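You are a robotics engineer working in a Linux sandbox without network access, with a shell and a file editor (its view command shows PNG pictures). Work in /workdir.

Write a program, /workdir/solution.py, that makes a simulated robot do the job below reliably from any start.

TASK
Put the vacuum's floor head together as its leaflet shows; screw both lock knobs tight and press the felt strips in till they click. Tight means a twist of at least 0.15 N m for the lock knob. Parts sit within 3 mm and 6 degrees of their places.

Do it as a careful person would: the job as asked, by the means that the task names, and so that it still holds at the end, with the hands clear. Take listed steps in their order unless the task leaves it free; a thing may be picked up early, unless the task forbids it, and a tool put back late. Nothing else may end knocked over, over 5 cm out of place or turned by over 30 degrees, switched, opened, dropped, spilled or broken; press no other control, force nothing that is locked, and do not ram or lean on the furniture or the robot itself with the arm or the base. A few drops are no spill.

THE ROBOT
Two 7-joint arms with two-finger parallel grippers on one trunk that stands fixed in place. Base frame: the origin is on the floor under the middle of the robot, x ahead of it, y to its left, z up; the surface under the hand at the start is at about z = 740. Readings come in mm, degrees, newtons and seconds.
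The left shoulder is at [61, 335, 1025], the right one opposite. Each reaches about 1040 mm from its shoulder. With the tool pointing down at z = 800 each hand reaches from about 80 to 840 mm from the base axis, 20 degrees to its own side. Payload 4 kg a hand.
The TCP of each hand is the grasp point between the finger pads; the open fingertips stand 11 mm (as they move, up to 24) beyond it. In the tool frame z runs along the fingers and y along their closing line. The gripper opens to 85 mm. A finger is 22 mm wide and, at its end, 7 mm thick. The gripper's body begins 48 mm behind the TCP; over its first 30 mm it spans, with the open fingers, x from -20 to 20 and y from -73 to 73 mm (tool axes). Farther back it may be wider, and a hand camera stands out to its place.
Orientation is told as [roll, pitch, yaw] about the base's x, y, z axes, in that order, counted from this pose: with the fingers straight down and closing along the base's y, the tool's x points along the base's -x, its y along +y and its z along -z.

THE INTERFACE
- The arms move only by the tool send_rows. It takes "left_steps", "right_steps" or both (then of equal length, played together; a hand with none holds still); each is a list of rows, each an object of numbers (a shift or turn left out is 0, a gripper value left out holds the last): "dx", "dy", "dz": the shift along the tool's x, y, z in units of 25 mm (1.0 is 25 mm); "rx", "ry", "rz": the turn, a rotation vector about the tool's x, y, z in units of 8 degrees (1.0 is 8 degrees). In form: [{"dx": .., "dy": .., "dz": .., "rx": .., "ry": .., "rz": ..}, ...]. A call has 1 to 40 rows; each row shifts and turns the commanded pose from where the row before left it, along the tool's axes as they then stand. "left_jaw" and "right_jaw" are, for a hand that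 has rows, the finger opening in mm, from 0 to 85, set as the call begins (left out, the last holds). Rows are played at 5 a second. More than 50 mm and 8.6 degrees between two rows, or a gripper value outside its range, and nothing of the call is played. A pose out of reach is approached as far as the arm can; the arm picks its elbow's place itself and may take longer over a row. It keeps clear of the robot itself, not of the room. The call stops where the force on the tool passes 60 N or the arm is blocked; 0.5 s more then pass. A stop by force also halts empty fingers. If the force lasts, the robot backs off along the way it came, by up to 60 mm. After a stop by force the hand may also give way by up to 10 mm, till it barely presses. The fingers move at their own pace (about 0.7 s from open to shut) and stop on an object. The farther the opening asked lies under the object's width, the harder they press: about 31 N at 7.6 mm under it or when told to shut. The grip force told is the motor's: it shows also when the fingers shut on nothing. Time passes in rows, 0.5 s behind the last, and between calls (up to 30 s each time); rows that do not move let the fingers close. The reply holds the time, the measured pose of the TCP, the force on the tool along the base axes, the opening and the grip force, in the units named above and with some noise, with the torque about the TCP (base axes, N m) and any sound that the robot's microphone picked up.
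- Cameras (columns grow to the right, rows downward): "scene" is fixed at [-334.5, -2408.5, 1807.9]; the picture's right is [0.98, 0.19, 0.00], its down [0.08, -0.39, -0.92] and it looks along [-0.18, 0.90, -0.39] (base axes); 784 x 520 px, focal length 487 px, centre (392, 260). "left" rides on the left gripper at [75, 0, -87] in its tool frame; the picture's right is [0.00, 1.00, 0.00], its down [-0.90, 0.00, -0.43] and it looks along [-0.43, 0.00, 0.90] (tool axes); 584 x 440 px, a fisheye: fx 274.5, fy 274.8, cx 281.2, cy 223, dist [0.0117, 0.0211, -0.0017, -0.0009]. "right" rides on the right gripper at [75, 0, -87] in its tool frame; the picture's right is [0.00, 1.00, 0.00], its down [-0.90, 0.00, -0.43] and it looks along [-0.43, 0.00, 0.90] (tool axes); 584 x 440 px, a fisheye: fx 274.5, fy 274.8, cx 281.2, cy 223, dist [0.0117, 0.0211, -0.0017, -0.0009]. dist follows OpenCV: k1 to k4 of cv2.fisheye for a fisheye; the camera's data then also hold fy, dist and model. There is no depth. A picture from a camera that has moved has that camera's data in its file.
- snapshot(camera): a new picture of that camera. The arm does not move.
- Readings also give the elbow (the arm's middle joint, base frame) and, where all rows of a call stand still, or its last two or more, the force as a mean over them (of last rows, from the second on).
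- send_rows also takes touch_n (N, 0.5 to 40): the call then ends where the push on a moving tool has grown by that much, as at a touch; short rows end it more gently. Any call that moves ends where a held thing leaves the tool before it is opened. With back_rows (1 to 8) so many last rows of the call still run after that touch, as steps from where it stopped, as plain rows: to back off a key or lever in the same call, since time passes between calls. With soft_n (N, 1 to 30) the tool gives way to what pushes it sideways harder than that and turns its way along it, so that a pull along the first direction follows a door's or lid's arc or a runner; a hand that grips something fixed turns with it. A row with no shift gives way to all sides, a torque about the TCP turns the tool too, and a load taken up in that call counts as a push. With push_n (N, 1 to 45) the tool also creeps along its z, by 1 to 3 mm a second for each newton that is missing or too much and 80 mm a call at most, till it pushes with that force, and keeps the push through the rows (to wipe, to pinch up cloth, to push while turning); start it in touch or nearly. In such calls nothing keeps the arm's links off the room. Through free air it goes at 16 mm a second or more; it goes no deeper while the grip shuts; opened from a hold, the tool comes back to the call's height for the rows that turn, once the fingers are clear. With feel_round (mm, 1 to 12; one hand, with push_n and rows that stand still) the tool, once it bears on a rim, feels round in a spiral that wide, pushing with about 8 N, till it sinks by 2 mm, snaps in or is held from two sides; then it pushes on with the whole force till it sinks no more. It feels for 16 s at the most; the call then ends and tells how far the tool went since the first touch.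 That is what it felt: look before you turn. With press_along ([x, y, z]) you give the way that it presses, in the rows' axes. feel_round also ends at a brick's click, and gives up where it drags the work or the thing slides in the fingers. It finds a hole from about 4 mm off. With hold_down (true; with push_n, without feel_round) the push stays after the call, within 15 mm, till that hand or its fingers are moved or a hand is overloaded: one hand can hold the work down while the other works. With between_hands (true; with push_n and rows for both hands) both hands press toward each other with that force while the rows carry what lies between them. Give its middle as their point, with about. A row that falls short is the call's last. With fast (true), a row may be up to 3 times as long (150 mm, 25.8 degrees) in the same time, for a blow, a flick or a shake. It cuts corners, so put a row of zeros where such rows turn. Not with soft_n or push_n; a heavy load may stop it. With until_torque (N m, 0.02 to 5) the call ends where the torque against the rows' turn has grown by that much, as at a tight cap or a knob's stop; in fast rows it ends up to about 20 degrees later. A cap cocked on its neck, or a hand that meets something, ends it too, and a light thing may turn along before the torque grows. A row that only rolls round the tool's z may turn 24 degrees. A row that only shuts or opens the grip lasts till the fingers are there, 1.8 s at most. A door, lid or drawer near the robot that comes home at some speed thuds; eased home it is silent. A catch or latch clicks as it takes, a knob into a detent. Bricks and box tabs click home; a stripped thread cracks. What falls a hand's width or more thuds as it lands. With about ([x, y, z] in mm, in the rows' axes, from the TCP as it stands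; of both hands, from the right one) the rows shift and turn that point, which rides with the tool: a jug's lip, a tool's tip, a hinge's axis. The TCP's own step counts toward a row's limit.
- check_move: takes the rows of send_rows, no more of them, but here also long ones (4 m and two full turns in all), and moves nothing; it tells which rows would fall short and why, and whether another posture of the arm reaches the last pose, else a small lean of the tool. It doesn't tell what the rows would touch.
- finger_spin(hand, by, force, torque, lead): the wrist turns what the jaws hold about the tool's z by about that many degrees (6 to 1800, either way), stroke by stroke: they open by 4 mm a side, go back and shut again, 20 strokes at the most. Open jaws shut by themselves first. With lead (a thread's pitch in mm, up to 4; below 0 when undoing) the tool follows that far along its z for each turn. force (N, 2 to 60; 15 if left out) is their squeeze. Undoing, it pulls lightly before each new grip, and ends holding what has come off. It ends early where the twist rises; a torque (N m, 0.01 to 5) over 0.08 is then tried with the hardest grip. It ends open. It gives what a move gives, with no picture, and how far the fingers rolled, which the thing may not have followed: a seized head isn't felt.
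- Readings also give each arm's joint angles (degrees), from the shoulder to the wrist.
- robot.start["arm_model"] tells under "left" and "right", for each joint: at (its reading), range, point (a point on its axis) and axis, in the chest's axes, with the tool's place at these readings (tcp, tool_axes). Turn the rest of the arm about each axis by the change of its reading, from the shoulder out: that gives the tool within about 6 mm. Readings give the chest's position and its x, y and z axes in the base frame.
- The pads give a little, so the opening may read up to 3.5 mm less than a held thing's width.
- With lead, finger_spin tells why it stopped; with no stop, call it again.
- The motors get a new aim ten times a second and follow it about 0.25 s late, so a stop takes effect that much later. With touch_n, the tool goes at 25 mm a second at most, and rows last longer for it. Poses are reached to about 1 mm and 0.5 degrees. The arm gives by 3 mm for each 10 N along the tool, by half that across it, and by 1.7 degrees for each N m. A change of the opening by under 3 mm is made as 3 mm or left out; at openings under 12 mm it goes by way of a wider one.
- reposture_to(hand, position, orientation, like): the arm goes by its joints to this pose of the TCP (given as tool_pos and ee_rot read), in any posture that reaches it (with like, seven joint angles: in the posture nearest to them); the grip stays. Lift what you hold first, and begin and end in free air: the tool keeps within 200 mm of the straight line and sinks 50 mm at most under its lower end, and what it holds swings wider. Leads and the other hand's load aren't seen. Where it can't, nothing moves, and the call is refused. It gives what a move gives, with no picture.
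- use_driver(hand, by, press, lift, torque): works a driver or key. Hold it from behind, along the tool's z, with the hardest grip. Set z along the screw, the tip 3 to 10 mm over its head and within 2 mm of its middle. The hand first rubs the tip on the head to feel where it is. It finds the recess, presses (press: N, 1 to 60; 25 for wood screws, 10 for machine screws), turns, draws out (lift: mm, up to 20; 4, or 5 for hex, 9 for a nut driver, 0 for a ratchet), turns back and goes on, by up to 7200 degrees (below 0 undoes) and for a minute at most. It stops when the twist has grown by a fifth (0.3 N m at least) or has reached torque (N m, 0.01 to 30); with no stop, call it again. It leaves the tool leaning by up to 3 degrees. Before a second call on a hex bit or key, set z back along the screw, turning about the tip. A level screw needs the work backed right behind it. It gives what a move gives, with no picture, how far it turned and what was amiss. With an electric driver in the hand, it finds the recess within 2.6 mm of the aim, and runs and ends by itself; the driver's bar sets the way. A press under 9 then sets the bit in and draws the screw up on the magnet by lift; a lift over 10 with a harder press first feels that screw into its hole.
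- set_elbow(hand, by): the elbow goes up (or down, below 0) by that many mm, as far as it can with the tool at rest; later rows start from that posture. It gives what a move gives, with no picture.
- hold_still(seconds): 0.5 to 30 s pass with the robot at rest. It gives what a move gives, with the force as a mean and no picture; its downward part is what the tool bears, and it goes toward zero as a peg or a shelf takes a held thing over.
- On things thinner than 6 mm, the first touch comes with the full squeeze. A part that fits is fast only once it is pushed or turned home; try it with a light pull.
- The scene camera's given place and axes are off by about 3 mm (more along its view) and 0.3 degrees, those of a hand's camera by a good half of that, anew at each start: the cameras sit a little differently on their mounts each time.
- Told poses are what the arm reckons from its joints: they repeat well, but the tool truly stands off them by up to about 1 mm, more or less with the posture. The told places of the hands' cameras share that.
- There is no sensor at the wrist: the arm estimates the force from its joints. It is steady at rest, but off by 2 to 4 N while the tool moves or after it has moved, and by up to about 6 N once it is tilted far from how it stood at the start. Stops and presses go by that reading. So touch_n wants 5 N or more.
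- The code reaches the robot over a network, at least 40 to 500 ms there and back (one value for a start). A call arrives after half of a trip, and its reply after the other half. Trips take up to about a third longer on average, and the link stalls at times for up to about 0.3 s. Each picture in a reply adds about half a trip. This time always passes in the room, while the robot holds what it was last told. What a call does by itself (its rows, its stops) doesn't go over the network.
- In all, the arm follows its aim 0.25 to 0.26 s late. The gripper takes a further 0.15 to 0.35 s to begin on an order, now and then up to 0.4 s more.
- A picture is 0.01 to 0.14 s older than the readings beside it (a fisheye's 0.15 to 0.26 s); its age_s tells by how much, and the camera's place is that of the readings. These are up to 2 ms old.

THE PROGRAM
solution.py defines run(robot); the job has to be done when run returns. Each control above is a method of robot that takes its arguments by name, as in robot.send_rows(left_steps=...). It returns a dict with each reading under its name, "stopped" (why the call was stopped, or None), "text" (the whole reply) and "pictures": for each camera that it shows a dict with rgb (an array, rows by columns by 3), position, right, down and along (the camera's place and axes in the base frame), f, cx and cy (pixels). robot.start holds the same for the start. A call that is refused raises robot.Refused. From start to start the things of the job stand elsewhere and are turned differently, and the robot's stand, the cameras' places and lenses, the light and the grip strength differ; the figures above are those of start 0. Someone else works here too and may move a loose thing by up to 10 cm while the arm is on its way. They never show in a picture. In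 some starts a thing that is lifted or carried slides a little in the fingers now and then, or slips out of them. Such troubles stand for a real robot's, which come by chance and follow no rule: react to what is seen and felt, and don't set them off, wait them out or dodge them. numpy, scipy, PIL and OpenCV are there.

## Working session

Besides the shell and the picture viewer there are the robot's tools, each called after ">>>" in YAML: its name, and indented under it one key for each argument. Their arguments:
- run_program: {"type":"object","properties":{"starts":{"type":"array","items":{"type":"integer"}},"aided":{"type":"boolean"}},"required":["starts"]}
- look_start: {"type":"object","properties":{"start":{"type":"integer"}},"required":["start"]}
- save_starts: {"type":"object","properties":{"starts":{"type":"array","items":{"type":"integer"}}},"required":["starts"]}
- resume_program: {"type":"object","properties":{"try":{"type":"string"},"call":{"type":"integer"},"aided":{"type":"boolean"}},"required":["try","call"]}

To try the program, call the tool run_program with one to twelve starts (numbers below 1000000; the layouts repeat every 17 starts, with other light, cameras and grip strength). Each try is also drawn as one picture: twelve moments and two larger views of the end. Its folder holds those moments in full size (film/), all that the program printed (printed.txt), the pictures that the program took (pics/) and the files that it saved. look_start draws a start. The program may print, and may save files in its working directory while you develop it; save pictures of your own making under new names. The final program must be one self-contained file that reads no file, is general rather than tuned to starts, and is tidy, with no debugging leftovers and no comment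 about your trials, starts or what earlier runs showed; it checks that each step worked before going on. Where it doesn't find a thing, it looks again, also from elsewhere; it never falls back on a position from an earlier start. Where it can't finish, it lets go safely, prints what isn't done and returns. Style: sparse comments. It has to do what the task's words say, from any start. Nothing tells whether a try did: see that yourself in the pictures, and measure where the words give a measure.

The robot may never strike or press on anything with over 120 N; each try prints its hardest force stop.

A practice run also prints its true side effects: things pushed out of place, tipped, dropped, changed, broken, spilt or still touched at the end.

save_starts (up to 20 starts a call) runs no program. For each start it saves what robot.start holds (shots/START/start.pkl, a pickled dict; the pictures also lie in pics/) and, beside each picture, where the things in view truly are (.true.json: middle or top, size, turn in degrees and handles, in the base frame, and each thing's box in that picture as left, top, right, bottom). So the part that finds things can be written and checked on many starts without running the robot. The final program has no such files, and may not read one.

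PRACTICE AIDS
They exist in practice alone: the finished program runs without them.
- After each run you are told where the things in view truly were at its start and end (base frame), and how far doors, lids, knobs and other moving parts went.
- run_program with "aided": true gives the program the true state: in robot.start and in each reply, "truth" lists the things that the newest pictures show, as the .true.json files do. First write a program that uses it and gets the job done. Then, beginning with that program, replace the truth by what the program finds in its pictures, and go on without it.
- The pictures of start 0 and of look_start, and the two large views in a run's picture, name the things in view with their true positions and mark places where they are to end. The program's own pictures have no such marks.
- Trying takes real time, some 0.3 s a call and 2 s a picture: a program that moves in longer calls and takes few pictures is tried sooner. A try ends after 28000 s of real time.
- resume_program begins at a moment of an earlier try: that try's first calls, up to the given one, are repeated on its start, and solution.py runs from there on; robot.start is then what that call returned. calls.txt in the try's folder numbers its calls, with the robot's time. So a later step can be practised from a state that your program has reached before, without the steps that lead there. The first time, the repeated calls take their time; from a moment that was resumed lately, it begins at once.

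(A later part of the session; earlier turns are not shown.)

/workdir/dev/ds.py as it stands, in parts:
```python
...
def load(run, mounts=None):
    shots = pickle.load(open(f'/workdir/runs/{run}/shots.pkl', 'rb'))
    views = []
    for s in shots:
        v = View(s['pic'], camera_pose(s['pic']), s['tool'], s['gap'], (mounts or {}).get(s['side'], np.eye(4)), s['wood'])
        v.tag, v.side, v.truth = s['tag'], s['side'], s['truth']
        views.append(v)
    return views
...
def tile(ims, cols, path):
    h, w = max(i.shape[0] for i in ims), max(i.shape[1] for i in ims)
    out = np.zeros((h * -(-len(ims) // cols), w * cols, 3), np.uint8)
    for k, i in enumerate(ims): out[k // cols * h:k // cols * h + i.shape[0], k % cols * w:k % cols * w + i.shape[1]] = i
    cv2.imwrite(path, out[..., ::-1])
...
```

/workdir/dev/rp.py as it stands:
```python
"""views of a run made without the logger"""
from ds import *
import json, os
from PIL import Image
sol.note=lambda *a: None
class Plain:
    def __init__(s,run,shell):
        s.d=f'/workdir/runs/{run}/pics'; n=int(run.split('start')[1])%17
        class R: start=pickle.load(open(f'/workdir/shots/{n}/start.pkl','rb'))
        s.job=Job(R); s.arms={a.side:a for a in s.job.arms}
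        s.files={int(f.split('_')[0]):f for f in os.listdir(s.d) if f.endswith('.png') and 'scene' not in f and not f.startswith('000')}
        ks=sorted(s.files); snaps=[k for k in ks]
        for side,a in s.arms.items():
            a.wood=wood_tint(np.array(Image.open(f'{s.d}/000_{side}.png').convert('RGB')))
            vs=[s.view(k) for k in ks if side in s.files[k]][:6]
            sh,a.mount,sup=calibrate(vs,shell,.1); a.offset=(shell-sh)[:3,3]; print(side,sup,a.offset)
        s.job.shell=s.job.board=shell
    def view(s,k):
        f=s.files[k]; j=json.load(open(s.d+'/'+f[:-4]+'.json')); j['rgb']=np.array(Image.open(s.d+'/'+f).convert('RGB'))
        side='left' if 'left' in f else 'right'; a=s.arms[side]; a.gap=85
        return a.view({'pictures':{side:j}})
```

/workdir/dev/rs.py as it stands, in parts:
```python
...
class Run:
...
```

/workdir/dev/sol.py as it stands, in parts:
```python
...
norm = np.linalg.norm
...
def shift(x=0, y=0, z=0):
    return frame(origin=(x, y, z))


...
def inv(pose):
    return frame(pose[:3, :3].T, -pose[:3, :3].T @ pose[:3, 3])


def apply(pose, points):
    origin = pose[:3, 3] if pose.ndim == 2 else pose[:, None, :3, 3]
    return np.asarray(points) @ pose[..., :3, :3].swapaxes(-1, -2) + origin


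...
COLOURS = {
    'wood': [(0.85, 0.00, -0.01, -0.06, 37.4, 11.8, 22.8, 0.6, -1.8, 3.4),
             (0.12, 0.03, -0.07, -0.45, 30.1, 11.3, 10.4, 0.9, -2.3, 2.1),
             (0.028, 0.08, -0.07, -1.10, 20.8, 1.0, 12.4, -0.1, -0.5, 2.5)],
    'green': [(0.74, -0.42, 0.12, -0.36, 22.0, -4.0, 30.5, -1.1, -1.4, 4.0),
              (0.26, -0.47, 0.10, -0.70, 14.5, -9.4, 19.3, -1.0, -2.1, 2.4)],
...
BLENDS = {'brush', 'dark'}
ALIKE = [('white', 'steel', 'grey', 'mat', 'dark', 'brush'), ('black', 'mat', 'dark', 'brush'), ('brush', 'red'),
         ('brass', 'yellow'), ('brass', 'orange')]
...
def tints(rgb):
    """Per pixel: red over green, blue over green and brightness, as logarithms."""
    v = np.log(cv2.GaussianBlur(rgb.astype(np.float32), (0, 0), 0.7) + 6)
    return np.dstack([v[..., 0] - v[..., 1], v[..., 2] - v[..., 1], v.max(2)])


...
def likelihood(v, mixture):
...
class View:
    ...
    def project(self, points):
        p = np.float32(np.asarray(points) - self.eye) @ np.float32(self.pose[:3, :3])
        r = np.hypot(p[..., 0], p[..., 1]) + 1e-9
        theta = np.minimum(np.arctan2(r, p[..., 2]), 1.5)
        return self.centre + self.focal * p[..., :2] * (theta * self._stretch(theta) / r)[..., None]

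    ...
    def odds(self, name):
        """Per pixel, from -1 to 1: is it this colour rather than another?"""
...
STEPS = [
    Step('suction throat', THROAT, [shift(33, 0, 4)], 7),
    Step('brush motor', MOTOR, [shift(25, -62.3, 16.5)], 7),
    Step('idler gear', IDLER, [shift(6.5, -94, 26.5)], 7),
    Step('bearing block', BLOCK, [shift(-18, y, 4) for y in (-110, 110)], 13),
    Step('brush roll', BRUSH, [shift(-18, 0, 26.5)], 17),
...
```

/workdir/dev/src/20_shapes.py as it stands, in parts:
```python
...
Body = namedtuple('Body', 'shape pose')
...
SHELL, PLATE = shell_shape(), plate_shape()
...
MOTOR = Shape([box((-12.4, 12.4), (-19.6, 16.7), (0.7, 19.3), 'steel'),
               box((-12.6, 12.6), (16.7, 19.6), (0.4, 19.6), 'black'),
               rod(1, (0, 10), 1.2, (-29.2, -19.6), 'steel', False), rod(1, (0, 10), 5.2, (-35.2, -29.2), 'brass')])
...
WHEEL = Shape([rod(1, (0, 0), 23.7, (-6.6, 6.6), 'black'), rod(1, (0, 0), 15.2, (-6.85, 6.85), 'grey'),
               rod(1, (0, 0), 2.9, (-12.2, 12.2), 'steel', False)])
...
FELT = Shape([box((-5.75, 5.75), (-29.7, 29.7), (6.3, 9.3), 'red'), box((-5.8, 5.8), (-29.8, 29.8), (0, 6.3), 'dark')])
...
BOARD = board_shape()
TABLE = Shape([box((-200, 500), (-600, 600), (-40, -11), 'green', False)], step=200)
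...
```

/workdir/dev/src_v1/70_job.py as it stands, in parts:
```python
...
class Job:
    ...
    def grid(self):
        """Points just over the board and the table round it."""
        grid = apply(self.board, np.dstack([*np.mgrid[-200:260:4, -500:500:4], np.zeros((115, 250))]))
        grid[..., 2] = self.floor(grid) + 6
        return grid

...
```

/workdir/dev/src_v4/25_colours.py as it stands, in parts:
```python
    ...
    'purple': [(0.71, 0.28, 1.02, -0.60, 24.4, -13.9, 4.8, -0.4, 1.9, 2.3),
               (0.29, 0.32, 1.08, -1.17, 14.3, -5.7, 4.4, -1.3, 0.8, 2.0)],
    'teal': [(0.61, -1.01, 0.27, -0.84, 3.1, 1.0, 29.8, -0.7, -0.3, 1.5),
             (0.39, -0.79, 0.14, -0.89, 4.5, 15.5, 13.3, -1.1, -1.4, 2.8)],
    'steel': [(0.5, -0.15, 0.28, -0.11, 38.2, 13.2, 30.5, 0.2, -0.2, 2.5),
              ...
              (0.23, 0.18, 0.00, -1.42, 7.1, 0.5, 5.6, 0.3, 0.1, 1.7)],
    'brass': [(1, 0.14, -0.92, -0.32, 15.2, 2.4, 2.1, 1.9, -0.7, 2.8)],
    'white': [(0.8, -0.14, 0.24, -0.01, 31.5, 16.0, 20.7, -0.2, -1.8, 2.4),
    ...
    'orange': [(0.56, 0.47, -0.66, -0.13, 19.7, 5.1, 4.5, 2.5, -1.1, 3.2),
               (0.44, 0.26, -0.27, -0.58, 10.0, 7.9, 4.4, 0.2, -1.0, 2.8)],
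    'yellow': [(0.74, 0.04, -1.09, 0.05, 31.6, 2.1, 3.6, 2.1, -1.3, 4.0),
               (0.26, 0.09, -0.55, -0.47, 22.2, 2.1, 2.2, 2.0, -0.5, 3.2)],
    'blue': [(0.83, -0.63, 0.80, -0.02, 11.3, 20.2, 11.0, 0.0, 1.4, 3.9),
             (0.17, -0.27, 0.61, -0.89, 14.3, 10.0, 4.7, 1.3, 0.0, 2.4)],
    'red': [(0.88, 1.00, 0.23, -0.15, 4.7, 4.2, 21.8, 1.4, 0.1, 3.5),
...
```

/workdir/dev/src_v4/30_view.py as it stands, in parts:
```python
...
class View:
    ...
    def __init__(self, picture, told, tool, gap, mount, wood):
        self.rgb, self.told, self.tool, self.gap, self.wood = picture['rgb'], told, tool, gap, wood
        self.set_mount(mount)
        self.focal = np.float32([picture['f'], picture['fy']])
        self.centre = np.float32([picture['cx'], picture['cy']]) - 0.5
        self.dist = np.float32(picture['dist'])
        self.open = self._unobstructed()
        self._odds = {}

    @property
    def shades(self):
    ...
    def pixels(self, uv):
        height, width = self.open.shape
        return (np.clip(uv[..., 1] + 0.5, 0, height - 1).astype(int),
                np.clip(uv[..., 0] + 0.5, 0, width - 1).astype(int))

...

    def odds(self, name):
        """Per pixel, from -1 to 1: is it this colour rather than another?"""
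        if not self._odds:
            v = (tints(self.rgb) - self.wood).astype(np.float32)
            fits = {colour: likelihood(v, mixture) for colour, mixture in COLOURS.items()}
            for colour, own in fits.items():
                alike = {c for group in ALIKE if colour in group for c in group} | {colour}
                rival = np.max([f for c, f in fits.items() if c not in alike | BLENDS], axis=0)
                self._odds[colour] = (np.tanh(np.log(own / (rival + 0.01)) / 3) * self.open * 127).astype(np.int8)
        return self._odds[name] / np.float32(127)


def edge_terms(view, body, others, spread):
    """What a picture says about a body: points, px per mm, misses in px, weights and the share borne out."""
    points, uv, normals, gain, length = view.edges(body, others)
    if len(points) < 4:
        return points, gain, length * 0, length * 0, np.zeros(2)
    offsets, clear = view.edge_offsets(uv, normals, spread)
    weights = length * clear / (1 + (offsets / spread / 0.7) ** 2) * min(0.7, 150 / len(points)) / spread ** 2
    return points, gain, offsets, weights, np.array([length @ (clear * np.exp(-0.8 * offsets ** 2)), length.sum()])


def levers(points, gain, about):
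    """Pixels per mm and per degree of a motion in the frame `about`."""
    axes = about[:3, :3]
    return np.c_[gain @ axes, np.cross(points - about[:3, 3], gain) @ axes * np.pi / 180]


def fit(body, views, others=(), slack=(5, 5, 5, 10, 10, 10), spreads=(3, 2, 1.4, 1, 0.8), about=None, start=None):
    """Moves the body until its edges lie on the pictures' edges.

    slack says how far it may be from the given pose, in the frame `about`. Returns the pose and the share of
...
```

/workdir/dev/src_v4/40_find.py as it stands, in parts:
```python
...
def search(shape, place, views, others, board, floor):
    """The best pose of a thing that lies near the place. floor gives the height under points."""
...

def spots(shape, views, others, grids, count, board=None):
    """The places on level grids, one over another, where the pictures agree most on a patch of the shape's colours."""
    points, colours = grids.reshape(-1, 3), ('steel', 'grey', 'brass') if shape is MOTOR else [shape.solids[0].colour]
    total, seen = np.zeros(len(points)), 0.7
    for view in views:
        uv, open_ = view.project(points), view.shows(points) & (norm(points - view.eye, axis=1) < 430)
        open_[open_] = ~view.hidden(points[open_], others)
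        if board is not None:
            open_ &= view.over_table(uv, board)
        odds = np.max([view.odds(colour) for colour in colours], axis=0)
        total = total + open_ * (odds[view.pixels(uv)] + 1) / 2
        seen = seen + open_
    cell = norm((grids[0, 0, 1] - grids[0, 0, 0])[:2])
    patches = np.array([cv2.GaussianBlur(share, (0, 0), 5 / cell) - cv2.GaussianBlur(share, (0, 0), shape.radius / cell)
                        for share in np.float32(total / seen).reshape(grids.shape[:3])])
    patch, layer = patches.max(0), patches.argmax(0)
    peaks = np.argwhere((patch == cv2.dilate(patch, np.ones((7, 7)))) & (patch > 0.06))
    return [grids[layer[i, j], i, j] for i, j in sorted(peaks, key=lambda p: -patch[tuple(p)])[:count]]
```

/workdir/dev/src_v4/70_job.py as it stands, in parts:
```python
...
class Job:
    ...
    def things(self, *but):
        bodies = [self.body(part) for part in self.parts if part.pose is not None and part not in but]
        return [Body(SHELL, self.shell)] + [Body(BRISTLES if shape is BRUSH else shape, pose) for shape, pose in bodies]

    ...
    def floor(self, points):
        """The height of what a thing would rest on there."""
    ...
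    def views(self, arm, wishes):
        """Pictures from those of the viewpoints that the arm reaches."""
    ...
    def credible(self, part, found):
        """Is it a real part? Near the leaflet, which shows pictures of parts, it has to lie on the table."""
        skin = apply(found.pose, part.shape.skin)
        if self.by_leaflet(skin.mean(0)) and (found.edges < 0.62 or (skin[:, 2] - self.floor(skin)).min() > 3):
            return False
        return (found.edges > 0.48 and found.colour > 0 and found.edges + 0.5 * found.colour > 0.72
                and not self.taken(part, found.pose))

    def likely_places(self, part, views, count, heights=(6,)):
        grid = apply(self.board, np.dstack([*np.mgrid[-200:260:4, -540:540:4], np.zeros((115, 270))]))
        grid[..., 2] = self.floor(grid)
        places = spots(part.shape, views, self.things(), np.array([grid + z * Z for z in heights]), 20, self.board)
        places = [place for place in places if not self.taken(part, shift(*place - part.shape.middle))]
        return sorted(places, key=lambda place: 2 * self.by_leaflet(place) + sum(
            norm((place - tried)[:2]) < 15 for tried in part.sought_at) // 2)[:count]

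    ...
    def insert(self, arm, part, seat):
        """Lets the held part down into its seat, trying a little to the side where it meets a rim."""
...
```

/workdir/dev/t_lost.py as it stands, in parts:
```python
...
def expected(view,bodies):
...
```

```bash
cd /workdir/dev; cat t_survey.py; echo ------; cat both.sh; echo -----; cat t_mc.py; echo -----; cat pics.py; echo ----; cat build.py sub.py lg.sh
```

```text
from ds import *
def note(tag,part,pose,*a): LOG.append('%s %s %s %.0f %s'%(tag,part.name,apply(inv(T)@pose,part.shape.middle),angle(pose[:3,2],Z),np.array(a[0])))
sol.note=note
class R: pass
for run in sys.argv[1:]:
    LOG=[]
    vs=load(run,MOUNTS[run]); T=shell_truth(vs); n=int(run.split('start')[1])%17
    R.start=pickle.load(open(f'/workdir/shots/{n}/start.pkl','rb'))
    job=Job(R); t0=time.time()
    try: job.find_shell([a.first_view for a in job.arms]); print(run,'shell',untwist(inv(T)@job.shell),'%.1fs'%(time.time()-t0))
    except AttributeError: print(run,'shell needs a look')
    job.shell=job.board=T@shift(z=.8)
    vs=[v for v in vs if v.tag in('cal','survey')]
    t0=time.time()
    for step in sorted(STEPS, key=lambda step: (step.shape not in CRADLES, step.shape in (MOTOR, BLOCK))):
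        job.find([part for part in job.parts if part.step is step], vs)
    print('  %.1fs'%(time.time()-t0),len(LOG),'candidates')
    truth={(t['name'],tuple(t['centre'])):t for v in vs for t in v.truth}.values()
    for t in truth:
        if t['name'] not in SHAPES or 'shell' in t['name']: continue
        tb=truth_body(t); ps=[p for p in job.parts if p.shape is tb.shape and p.pose is not None]
        d=min([(*apart(tb.shape,p.pose,tb.pose),angle(p.pose[:3,2],Z)) for p in ps],default=(999,0,0))
        loose=tb.shape not in CRADLES
        if d[0]>3 or (abs(d[2]-t['tilt'])>7 if loose and t['tilt'] else d[1]>5):
            print('  BAD',t['name'],apply(inv(T),t['centre']),t['tilt'],np.round(d,1)); print('\n'.join('      '+l for l in LOG if t['name'] in l))
    open(f'/tmp/log_{run}','w').write('\n'.join(LOG))
------
export OMP_NUM_THREADS=1 OPENBLAS_NUM_THREADS=1
(python3 $1 008_start1 009_start19 009_start20 009_start23 009_start25 > /tmp/o1 & python3 $1 009_start27 009_start30 009_start31 009_start33 >/tmp/o2; wait); cat /tmp/o1 /tmp/o2
-----
from t_state import *
import glob
def settle(job,part,pose,rng):
    shape=BRISTLES if part.shape is BRUSH else part.shape
    bodies=job.things(part)+[Body(BOARD,job.board),Body(TABLE,job.board)]
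    pts=np.vstack([shape.edge_points[::max(1,len(shape.edge_points)//120)],shape.skin[::max(1,len(shape.skin)//150)]])
    c=apply(pose,shape.middle)
    near=[]
    for s,p in bodies:
        cl=apply(inv(p),c); keep=[so for so in s.solids if norm(np.maximum(np.maximum(so.lo-cl,cl-so.hi),0)[:2])<shape.radius+35]
        if keep:
            t=Shape.__new__(Shape); lo,hi=np.array([k.lo for k in keep]),np.array([k.hi for k in keep]); t.middles,t.halves=(lo+hi)/2,(hi-lo)/2
            ax=np.array([k.axis for k in keep]); t.rods=ax>=0; t.across=(np.arange(3)!=ax[:,None])&t.rods[:,None]
            sp=apply(p,s.surface); near.append((t,inv(p),sp[norm((sp-c)[:,:2],axis=1)<shape.radius+35]))
    def free(P):
        w=apply(P,pts); m=apply(P,shape.middle)
        for t,b,sp in near:
            if t.distance(apply(b,w)).min()<0: return False
            q=sp[norm(sp-m,axis=1)<shape.radius]
            if len(q) and shape.distance(apply(inv(P),q)).min()<-0.3: return False
        return True
    while free(shift(z=-2)@pose): pose=shift(z=-2)@pose
    for k in range(900):
        s=3*0.1**(k/900)*rng.uniform(.2,1); v=rng.standard_normal(6)*s*np.r_[.7,.7,.5,[60/shape.radius]*3]; v[2]=-abs(v[2])
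        m=shift(*apply(pose,shape.middle)); P=m@twist(v)@inv(m)@pose
        if free(P): pose=P
    return pose
def trial(path,where,seed):
    rng=np.random.default_rng(seed); job=restore(path); part,seat=job.next_go()
    xy=(rng.uniform(-70,120),rng.uniform(-130,130)) if where=='shell' else (rng.uniform(-190,170),rng.choice([-1,1])*rng.uniform(100,440))
    if where=='seat': xy=seat[:2,3]+rng.normal(0,15,2)
    R=Rotation.random(random_state=seed).as_matrix() if not part.shape.large else turn(Z,rng.uniform(0,360))[:3,:3]
    pose=job.shell@frame(R,(*xy,100))@shift(*-part.shape.middle)
    part.pose=upright(part.shape,settle(job,part,pose,rng)); first=part.pose; out=[]; t0=time.time()
    for k in range(5):
        try: plan,direct=job.plan(part,seat)
        except Trouble: out.append('NONE'); break
        out.append('%s%.0f/%.0f:%.0f'%('D' if direct else 's' if plan.hold.square else 'p',plan.hold.width,tilt(plan.pick),angle(plan.target[:3,2],Z)))
        if direct: break
        P=plan.target
        if part.shape in (FELT,BLOCK,MOTOR,THROAT): P=swing(P[:3,:3]@top_side(P),Z)@P
        if not part.shape.large: P=put_at(part.shape,shift(*apply(plan.target,part.shape.middle)[:2],job.board[2,3]-2)[None],P)[0]
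        part.pose=upright(part.shape,P)
    print(part.name,where,seed,apply(inv(job.shell)@first,part.shape.middle).round(),first[2,:3].round(1),' '.join(out),'%.0fs'%(time.time()-t0),flush=True)
if __name__=='__main__':
    n=int(sys.argv[2])
    for call in sys.argv[3:]:
        for seed in range(n): trial('/workdir/runs/014_start56/state_%s.pkl'%call,sys.argv[1],seed)
-----
"""crops round a point from a run's own pictures: pics.py run x y z first last [n] [half]"""
from ds import *
import json, os
from PIL import Image
run=sys.argv[1]; p=np.array(list(map(float,sys.argv[2:5]))); a,b=map(int,sys.argv[5:7]); n=int(sys.argv[7]) if len(sys.argv)>7 else 12; half=float(sys.argv[8]) if len(sys.argv)>8 else 45
d=f'/workdir/runs/{run}/pics'; out=[]
for f in sorted((f for f in os.listdir(d) if f.endswith('.png') and 'scene' not in f),key=lambda f:int(f.split('_')[0])):
    k=int(f.split('_')[0])
    if not a<=k<=b: continue
    j=json.load(open(d+'/'+f[:-4]+'.json')); j['rgb']=np.array(Image.open(d+'/'+f).convert('RGB'))
    told=camera_pose(j); v=View(j,told,told,85,np.eye(4),np.zeros(3)); uv=v.project(p); dist=norm(v.eye-p)
    if norm(uv-v.centre)<200 and uv[1]<340 and dist<330:
        s=int(2*half*275/dist); im=cv2.resize(cv2.getRectSubPix(v.rgb,(s,s),tuple(map(float,uv))),(310,310),interpolation=cv2.INTER_CUBIC)
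        cv2.putText(im,f[:-4],(3,14),0,.5,(0,255,0),1); out.append(im)
print(len(out)); out=[out[i] for i in np.linspace(0,len(out)-1,min(n,len(out))).astype(int)]
tile(out,4,'/tmp/a.png')
----
import sys, glob, re
parts=sorted(glob.glob('/workdir/dev/src/[0-9]*.py'))
txt=''.join(open(p).read() for p in parts).rstrip()+'\n'
open('/workdir/dev/sol.py','w').write(txt)
final=re.sub(r'(?m)^ +(note|checkpoint)\(.*\n','',txt)
open('/workdir/dev/final.py','w').write(final)
for extra in sys.argv[1:]: txt+='\n\n'+open(extra).read()
open('/workdir/solution.py','w').write(txt if sys.argv[1:] else final)
def sub(p,*pairs):
    p='/workdir/dev/src/'+p; s=open(p).read()
    for a,b in pairs:
        assert s.count(a)==1,(p,a,s.count(a)); s=s.replace(a,b)
    open(p,'w').write(s)
#!/bin/bash
# lg.sh run from to [width]
grep -v "candidate\|still in\|true in hand" /workdir/runs/$1/log.txt | awk -v a=$2 -v b=$3 '{n=substr($1,2)+0} n>=a && n<=b' | sed 's/ dyaw/ dy/; s/true\[/T[/; s/stopped in row \([0-9]*\).*/STOP\1/; s/  */ /g; s/\[ /[/g; s/ \]/]/g; s/ tilt 0\/0//; s/^\(#[0-9]*\) t[0-9]*/\1/' | cut -c1-${4:-150}
```

```bash
cd /workdir/dev; python3 build.py; cat > t_pocket.py <<'E'
from rp import *
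P=Plain('021_start110', shift(449,60,751)); job=P.job
place=apply(job.shell,(-45,-112,17)); ims=[]
for k in (693,698,702,789,794,798):
    v=P.view(k); uv=v.project(place); c=tuple(map(float,uv))
    t=(tints(v.rgb)-v.wood).astype(np.float32)
    ims.append(cv2.resize(cv2.getRectSubPix(v.rgb,(80,80),c),(320,320),interpolation=cv2.INTER_CUBIC))
    o=np.uint8(127+127*v.odds('yellow')); ims.append(np.dstack([cv2.resize(cv2.getRectSubPix(o,(80,80),c),(320,320),interpolation=cv2.INTER_NEAREST)]*3))
    sub=cv2.getRectSubPix(t,(30,30),c).reshape(-1,3); y=sub[sub[:,1]<-0.4]
    print(k,len(y),np.percentile(y,[10,50,90],axis=0).round(2).tolist() if len(y) else '')
tile(ims,4,'/tmp/a.png')
E
python3 t_pocket.py; cat t_gmm.py | head -60
```

```text
left 0.6258569761623797 [ 0.99  0.15 -0.01]
right 0.7900449279969696 [-0.24  0.6  -0.03]
693 624 [[0.08, -1.42, -1.36], [0.15, -1.0, -0.69], [0.22, -0.57, -0.22]]
698 750 [[0.1, -1.44, -1.07], [0.16, -1.19, -0.54], [0.22, -0.73, -0.28]]
702 0 
789 759 [[0.1, -1.45, -1.03], [0.17, -1.16, -0.56], [0.23, -0.73, -0.24]]
794 586 [[0.09, -1.31, -1.2], [0.2, -0.97, -0.68], [0.32, -0.59, -0.28]]
798 0 
from ds import *
from collections import defaultdict
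S=pickle.load(open('samples.pkl','rb'))
C=defaultdict(list)
rng=np.random.default_rng(0)
for (n,c),x in S.items():
    c=str(c)
    if (n,c) in (('lock knob','black'),('sole plate','black')): continue
    if c=='steel' and n!='brush motor': x=x[rng.permutation(len(x))[:500]]
    if n=='near2': x=x[:2000]
    C[c].append(x[rng.permutation(len(x))[:6000]])
K=dict(wood=3,green=2,mat=1,grey=2,purple=2,teal=2,steel=2,black=2,brass=1,white=2,orange=2,yellow=2,blue=2,red=2,brush=3)
def em(x,k):
    best=None
    for trial in range(6):
        mu=x[rng.permutation(len(x))[:k]].copy(); cov=np.array([np.cov(x.T)]*k); w=np.ones(k)/k
        for it in range(50):
            ll=np.stack([w[j]*np.exp(-.5*np.einsum('ni,ij,nj->n',x-mu[j],np.linalg.inv(cov[j]),x-mu[j]))/np.sqrt(np.linalg.det(cov[j])) for j in range(k)],1)
            tot=ll.sum(1)+0.05
            r=ll/tot[:,None]
            w=r.sum(0)/r.sum()
            for j in range(k):
                mu[j]=r[:,j]@x/r[:,j].sum(); d=x-mu[j]; cov[j]=(d*r[:,j:j+1]).T@d/r[:,j].sum()+np.diag([.018,.018,.13])**2
        sc=np.log(tot).mean()
        if best is None or sc>best[0]: best=(sc,w,mu,cov)
    return best
lines=[]
for c,k in K.items():
    sc,w,mu,cov=em(np.vstack(C[c]).astype(float),k)
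    rows=[]
    for j in np.argsort(-w):
        L=np.linalg.cholesky(np.linalg.inv(cov[j]*1.2))
        rows.append('('+', '.join([f'{w[j]:.2g}' if k>1 else '1']+[f'{m:.2f}'.replace('-0.00','0.00') for m in mu[j]]+[f'{m:.1f}'.replace('-0.0','0.0') for m in L[np.tril_indices(3)]])+')')
    head=f"    '{c}': ["
    lines.append(head+(',\n'+' '*len(head)).join(rows)+'],')
txt="# Colours as Gaussian mixtures over tints less the board's tint: weight, mean and whitening matrix\n\nCOLOURS = {\n"+'\n'.join(lines)+'''
}
ALIKE = [('white', 'steel', 'grey'), ('grey', 'mat'), ('brass', 'yellow'), ('brass', 'orange'), ('black', 'mat'),
         ('brush', 'black', 'mat'), ('brush', 'red'), ('brush', 'white', 'steel', 'grey')]


'''
open('src/25_colours.py','w').write(txt); print(txt)
```

View /tmp/a.png

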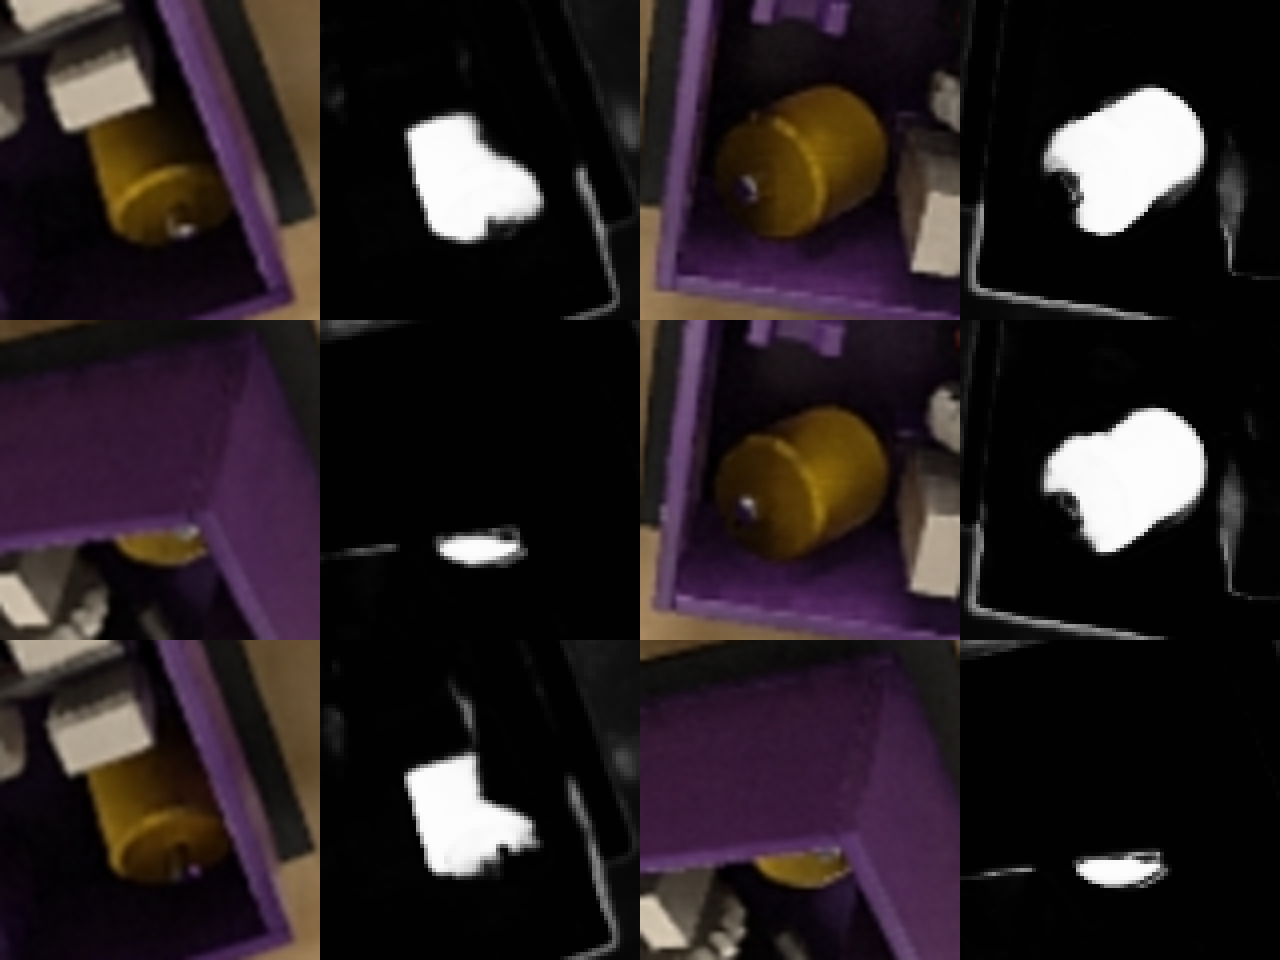

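```bash
cd /workdir/dev; cat > t_shade.py <<'E'
from t_lost import *
from collections import defaultdict
import glob
rng=np.random.default_rng(0); C=defaultdict(list)
runs=[os.path.basename(p) for p in sorted(glob.glob('/workdir/runs/01[89]_*')+glob.glob('/workdir/runs/020_*'))]
for run in runs:
    r=Run(run); calls=[c for c,x in r.shots.items() if x['shell'] is not None and sum(p[3] is not None for p in x['parts'])>=2 and all(p[2] is None for p in x['parts']) and norm((x['tool']-x['shell'])[:2,3])<190]
    job=None
    for c in rng.permutation(calls)[:14]:
        x=r.shots[c]; v=r.view(c)
        steps=[s for s in STEPS for _ in s.seats]
        bodies=[Body(SHELL,x['shell'])]+[Body(s.shape,x['shell']@p[3]) for s,p in zip(steps,x['parts']) if p[3] is not None]
        if any(p[1] is not None and p[3] is None and norm((p[1]-x['shell'])[:2,3])<150 for p in x['parts']): continue
        e=expected(v,bodies); t=(tints(v.rgb)-v.wood).astype(np.float32)[::2,::2]
        for col in np.unique(e):
            if not col: continue
            m=cv2.erode(np.uint8((e==col)&(v.open[::2,::2]>0)),np.ones((3,3)))>0
            if m.sum(): C[str(col)].append(t[m][rng.permutation(m.sum())[:300]])
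pickle.dump({c:np.vstack(x) for c,x in C.items()},open('shade.pkl','wb'))
E
time python3 t_shade.py; cat > t_shade2.py <<'E'
from ds import *
S=pickle.load(open('shade.pkl','rb'))
for c,x in S.items():
    x=x[:,None].astype(np.float32); fits={k:likelihood(x,m).ravel() for k,m in COLOURS.items()}
    alike={k for g in ALIKE if c in g for k in g}|{c}
    rv={k:f for k,f in fits.items() if k not in alike|BLENDS}
    o=np.tanh(np.log(fits[c]/(np.max(list(rv.values()),0)+.01))/3); x=x[:,0]
    print(c,len(x),'odds %.2f bad %.2f'%(o.mean(),(o<0).mean()))
    for lo,hi in ((-4,-2),(-2,-1.5),(-1.5,-1),(-1,-.5),(-.5,0),(0,1)):
        m=(x[:,2]>lo)&(x[:,2]<=hi)
        if m.sum()>15: print('   %4.1f n%5d'%(hi,m.sum()),np.median(x[m],0),(np.diff(np.percentile(x[m],[16,84],axis=0),axis=0)[0]/2)[:2],'odds %.2f'%o[m].mean())
E
python3 t_shade2.py
```

```text
black 44490 odds 0.67 bad 0.09
   -2.0 n 9868 [-0.14  0.32 -2.26] [0.05 0.1 ] odds 0.80
   -1.5 n14173 [-0.14  0.3  -1.73] [0.03 0.04] odds 0.92
   -1.0 n17369 [-0.13  0.3  -1.28] [0.03 0.03] odds 0.56
   -0.5 n 3037 [-0.12  0.29 -0.91] [0.03 0.03] odds -0.24
    0.0 n   27 [-0.16  0.35 -0.23] [0.03 0.08] odds -0.92
    1.0 n   16 [-0.15  0.32  0.14] [0.01 0.02] odds -0.98
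blue 21585 odds 0.96 bad 0.01
   -1.5 n   23 [-0.39  0.84 -1.58] [0.12 0.18] odds 0.63
   -1.0 n  464 [-0.58  0.99 -1.14] [0.17 0.18] odds 0.77
   -0.5 n 2677 [-0.69  0.96 -0.65] [0.19 0.13] odds 0.80
    0.0 n13997 [-0.77  0.89 -0.22] [0.11 0.07] odds 0.99
    1.0 n 4424 [-0.55  0.79  0.12] [0.14 0.06] odds 1.00
brush 55297 odds 0.84 bad 0.03
   -2.0 n 6842 [-0.11  0.34 -2.28] [0.06 0.07] odds 0.69
   -1.5 n11060 [-0.11  0.31 -1.72] [0.05 0.04] odds 0.89
   -1.0 n15092 [-0.11  0.3  -1.24] [0.07 0.03] odds 0.86
   -0.5 n11719 [-0.1   0.27 -0.77] [0.44 0.04] odds 0.84
    0.0 n 8869 [ 0.42  0.25 -0.27] [0.57 0.04] odds 0.89
    1.0 n 1715 [-0.13  0.26  0.08] [0.52 0.04] odds 0.78
grey 55544 odds 0.84 bad 0.05
   -2.0 n  306 [-0.09  0.41 -2.34] [0.08 0.18] odds -0.99
   -1.5 n  496 [-0.12  0.37 -1.68] [0.05 0.12] odds -0.94
   -1.0 n 1580 [-0.14  0.34 -1.18] [0.05 0.1 ] odds -0.47
   -0.5 n 9105 [-0.17  0.3  -0.64] [0.02 0.03] odds 0.70
    0.0 n35207 [-0.16  0.3  -0.22] [0.01 0.02] odds 0.95
    1.0 n 8850 [-0.16  0.31  0.06] [0.01 0.02] odds 0.93
purple 67894 odds 0.47 bad 0.26
   -2.0 n12683 [-0.01  0.45 -2.67] [0.19 0.29] odds -0.50
   -1.5 n 8486 [ 0.27  1.04 -1.71] [0.16 0.4 ] odds 0.61
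   -1.0 n13181 [ 0.31  1.02 -1.25] [0.15 0.34] odds 0.68
   -0.5 n20075 [ 0.27  0.92 -0.7 ] [0.14 0.26] odds 0.73
    0.0 n13039 [ 0.19  0.8  -0.35] [0.14 0.25] odds 0.70
    1.0 n  430 [0.04 0.59 0.06] [0.17 0.31] odds 0.34
yellow 30013 odds 0.99 bad 0.00
   -1.5 n   27 [ 0.16 -0.35 -1.74] [0.06 0.31] odds -0.71
   -1.0 n  136 [ 0.18 -0.87 -1.12] [0.06 0.31] odds 0.64
   -0.5 n 1524 [ 0.11 -1.14 -0.64] [0.05 0.22] odds 0.95
    0.0 n 7823 [ 0.06 -1.24 -0.17] [0.02 0.22] odds 0.99
    1.0 n20490 [ 0.02 -1.04  0.25] [0.03 0.3 ] odds 0.99
white 19864 odds 0.36 bad 0.30
   -2.0 n  201 [-0.03  0.45 -2.16] [0.1  0.14] odds -1.00
   -1.5 n  834 [-0.02  0.41 -1.67] [0.09 0.14] odds -0.98
   -1.0 n 2389 [-0.06  0.28 -1.2 ] [0.09 0.13] odds -0.80
   -0.5 n 4341 [-0.1   0.25 -0.73] [0.04 0.07] odds -0.13
    0.0 n 5624 [-0.12  0.24 -0.2 ] [0.02 0.03] odds 0.80
    1.0 n 6475 [-0.13  0.25  0.18] [0.01 0.02] odds 0.94
brass 1489 odds 0.73 bad 0.13
   -1.5 n   63 [ 0.54 -0.25 -1.62] [0.16 0.39] odds -0.79
   -1.0 n  188 [ 0.39 -0.63 -1.2 ] [0.19 0.45] odds -0.06
   -0.5 n  493 [ 0.22 -0.94 -0.69] [0.08 0.27] odds 0.89
    0.0 n  648 [ 0.15 -0.91 -0.29] [0.05 0.24] odds 0.98
    1.0 n   88 [ 0.07 -0.58  0.11] [0.07 0.21] odds 0.91
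orange 4651 odds 0.79 bad 0.09
   -1.5 n   72 [ 0.73  0.05 -1.69] [0.1  0.21] odds -0.97
   -1.0 n  354 [ 0.76 -0.34 -1.23] [0.09 0.24] odds -0.32
   -0.5 n  811 [ 0.66 -0.55 -0.69] [0.1  0.21] odds 0.71
    0.0 n 2041 [ 0.49 -0.57 -0.23] [0.07 0.2 ] odds 0.97
    1.0 n 1359 [ 0.43 -0.52  0.15] [0.05 0.22] odds 0.99
steel 28279 odds 0.64 bad 0.14
   -2.0 n   61 [ 0.19  0.81 -2.06] [0.19 0.26] odds -1.00
   -1.5 n  484 [ 0.24  0.93 -1.66] [0.15 0.3 ] odds -1.00
   -1.0 n 2073 [ 0.24  1.02 -1.2 ] [0.22 0.41] odds -0.92
   -0.5 n 5369 [-0.15  0.31 -0.64] [0.04 0.06] odds 0.38
    0.0 n 8150 [-0.15  0.28 -0.31] [0.02 0.02] odds 0.90
    1.0 n12142 [-0.15  0.29  0.25] [0.01 0.02] odds 0.93
teal 36443 odds 0.60 bad 0.19
   -2.0 n 2662 [-0.76  0.36 -2.28] [0.36 0.1 ] odds -0.16
   -1.5 n 4646 [-1.03  0.34 -1.72] [0.29 0.11] odds 0.32
   -1.0 n 6214 [-1.13  0.34 -1.22] [0.41 0.13] odds 0.26
   -0.5 n 9947 [-1.08  0.3  -0.71] [0.31 0.05] odds 0.70
    0.0 n12692 [-0.99  0.29 -0.28] [0.19 0.02] odds 0.96
    1.0 n  282 [-0.87  0.3   0.02] [0.13 0.01] odds 0.87
red 14777 odds 1.00 bad 0.00
   -0.5 n  419 [ 1.23  0.22 -0.65] [0.05 0.02] odds 0.99
    0.0 n11471 [ 1.13  0.21 -0.22] [0.1  0.03] odds 1.00
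    1.0 n 2883 [1.08 0.2  0.09] [0.07 0.03] odds 1.00
dark 17 odds -0.19 bad 0.59
   -1.5 n   17 [ 0.24  0.28 -1.76] [0.18 0.02] odds -0.19
real	1m44.763s
user	1m43.037s
sys	0m0.823s
```

```bash
cd /workdir/dev; cp -r src src_v5a; cat > /tmp/ed.py <<'E'
import sys; sys.path.insert(0,'/workdir/dev')
from sub import sub
sub('25_colours.py',
("""(0.29, 0.32, 1.08, -1.17, 14.3, -5.7, 4.4, -1.3, 0.8, 2.0)],""",
"""(0.29, 0.32, 1.08, -1.17, 14.3, -5.7, 4.4, -1.3, 0.8, 2.0),
               (0.1, 0.05, 0.58, -2.55, 9.0, -3.0, 3.6, -0.8, -0.5, 2.8)],"""),
("""(0.39, -0.79, 0.14, -0.89, 4.5, 15.5, 13.3, -1.1, -1.4, 2.8)],""",
"""(0.39, -0.79, 0.14, -0.89, 4.5, 15.5, 13.3, -1.1, -1.4, 2.8),
             (0.15, -1.05, 0.35, -1.70, 3.2, 0.0, 9.0, 0.0, 0.0, 1.9)],"""),
("""'brass': [(1, 0.14, -0.92, -0.32, 15.2, 2.4, 2.1, 1.9, -0.7, 2.8)],""",
"""'brass': [(0.9, 0.14, -0.92, -0.32, 15.2, 2.4, 2.1, 1.9, -0.7, 2.8),
              (0.1, 0.35, -0.70, -1.10, 6.0, 0.0, 2.9, 0.0, 0.0, 2.5)],"""),
("""(0.44, 0.26, -0.27, -0.58, 10.0, 7.9, 4.4, 0.2, -1.0, 2.8)],""",
"""(0.44, 0.26, -0.27, -0.58, 10.0, 7.9, 4.4, 0.2, -1.0, 2.8),
               (0.12, 0.72, -0.40, -1.05, 9.0, 0.0, 4.0, 0.0, 0.0, 2.2)],"""),
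("""(0.26, 0.09, -0.55, -0.47, 22.2, 2.1, 2.2, 2.0, -0.5, 3.2)],""",
"""(0.26, 0.09, -0.55, -0.47, 22.2, 2.1, 2.2, 2.0, -0.5, 3.2),
               (0.15, 0.17, -1.10, -0.95, 14.0, 0.0, 3.0, 0.0, 0.0, 2.2)],"""),
("""(0.17, -0.27, 0.61, -0.89, 14.3, 10.0, 4.7, 1.3, 0.0, 2.4)],""",
"""(0.17, -0.27, 0.61, -0.89, 14.3, 10.0, 4.7, 1.3, 0.0, 2.4),
             (0.1, -0.65, 0.97, -0.90, 5.3, 0.0, 6.3, 0.0, 0.0, 2.2)],"""))
sub('30_view.py',
("""        self._odds = {}

""","""        self._odds, self.explained = {}, None

"""),
("""            v = (tints(self.rgb) - self.wood).astype(np.float32)
            fits = {colour: likelihood(v, mixture) for colour, mixture in COLOURS.items()}
            for colour, own in fits.items():
""","""            fits = self.fits(COLOURS)
            for colour, own in fits.items():
"""),
("""    def odds(self, name):
""","""    def fits(self, colours):
        v = (tints(self.rgb) - self.wood).astype(np.float32)
        return {colour: likelihood(v, COLOURS[colour]) for colour in colours}

    def odds(self, name):
"""),
("""        return self._odds[name] / np.float32(127)
""","""        return self._odds[name] / np.float32(127)

    def expect(self, bodies):
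        \"\"\"Works out how well each pixel fits the colour that the bodies should show there.\"\"\"
        rays = self.coarse_rays @ self.pose[:3, :3].T
        depth, colours = np.full(rays.shape[:2], np.inf), np.full(rays.shape[:2], '', object)
        for shape, pose in bodies:
            eye, local = apply(inv(pose), self.eye), rays @ pose[:3, :3]
            near = norm(np.cross(local, shape.middle - eye), axis=2) < shape.radius
            entries = shape.entries(eye, eye + local[near])
            first = entries.min(0) < depth[near]
            near[near] = first
            depth[near], colours[near] = entries.min(0)[first], [shape.solids[k].colour for k in entries.argmin(0)[first]]
        self.explained = np.max([fit * cv2.resize(cv2.dilate(np.uint8(colours == colour), None), fit.shape[::-1])
                                 for colour, fit in self.fits(COLOURS).items()], axis=0)

    def stands_out(self, colours):
        \"\"\"Like the odds of the likeliest of these colours, but low where such a colour is expected anyway.\"\"\"
        rival = 0.01 if self.explained is None else 0.01 + 4 * self.explained
        return np.max([np.minimum(self.odds(colour), np.tanh(np.log(own / rival) / 3))
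                       for colour, own in self.fits(colours).items()], axis=0)
"""))
sub('40_find.py',
("""    points, colours = grids.reshape(-1, 3), ('steel', 'grey', 'brass') if shape is MOTOR else [shape.solids[0].colour]
""","""    points, colours = grids.reshape(-1, 3), MARKINGS.get(shape, [shape.solids[0].colour])
"""),
("""        odds = np.max([view.odds(colour) for colour in colours], axis=0)
        total = total + open_ * (odds[view.pixels(uv)] + 1) / 2
""","""        total = total + open_ * (view.stands_out(colours)[view.pixels(uv)] + 1) / 2
"""),
("""def spots(shape""","""MARKINGS = {MOTOR: ('steel', 'grey', 'brass'), WHEEL: ('black', 'grey'), FELT: ('red', 'dark')}


def spots(shape"""))
sub('70_job.py',
("""        grid[..., 2] = self.floor(grid)
""","""        grid[..., 2] = self.floor(grid)
        for view in views:
            if view.explained is None:
                view.expect(self.things() + [Body(BOARD, self.board), Body(TABLE, self.board)])
"""))
E
python3 /tmp/ed.py; python3 build.py; python3 t_shade2.py | grep -v "^  "
cat > t_lost2.py <<'E'
from rp import *
from rs import Run
r=Run('022_start110'); job=r.job(530); part=[p for p in job.parts if p.shape is WHEEL and p.seat is None and p.pose is None][0]
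t0=time.time(); vs=r.views(516,530); print(len(vs))
print([apply(inv(job.shell),p).round() for p in job.likely_places(part,vs,6,(6,18,30,42,54))],time.time()-t0)
ims=[]
for v in vs: ims+=[v.rgb,np.dstack([np.uint8(127+127*v.stands_out(MARKINGS[WHEEL]))]*3)]
tile([i[::2,::2] for i in ims],4,'/tmp/a.png')
for p in job.likely_places(part,vs,1,(6,18,30,42,54)):
    f=search(part.shape,p,vs,job.things(part),job.board,job.floor); print(apply(inv(job.shell)@f.pose,part.shape.middle),f.pose[2,:3],f[1:],job.credible(part,f))
E
python3 t_lost2.py
```

```text
black 44490 odds 0.57 bad 0.14
blue 21585 odds 0.98 bad 0.00
brush 55297 odds 0.78 bad 0.06
grey 55544 odds 0.84 bad 0.05
purple 67894 odds 0.66 bad 0.15
yellow 30013 odds 0.99 bad 0.00
white 19864 odds 0.36 bad 0.30
brass 1489 odds 0.85 bad 0.06
orange 4651 odds 0.92 bad 0.03
steel 28279 odds 0.64 bad 0.14
teal 36443 odds 0.87 bad 0.05
red 14777 odds 1.00 bad 0.00
dark 17 odds -0.19 bad 0.59
3
[array([48., 28., 34.]), array([ 171., -140.,   40.]), array([102., 252.,   4.]), array([-20.,  -3.,  46.]), array([-12.,  25.,  46.]), array([103., 344.,  40.])] 3.418297529220581
[72.42 83.44 33.22] [-0.  0.  1.] (np.float64(0.02982933290982067), np.float64(0.21353036065949266), np.float64(1112.148014810804)) False
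```

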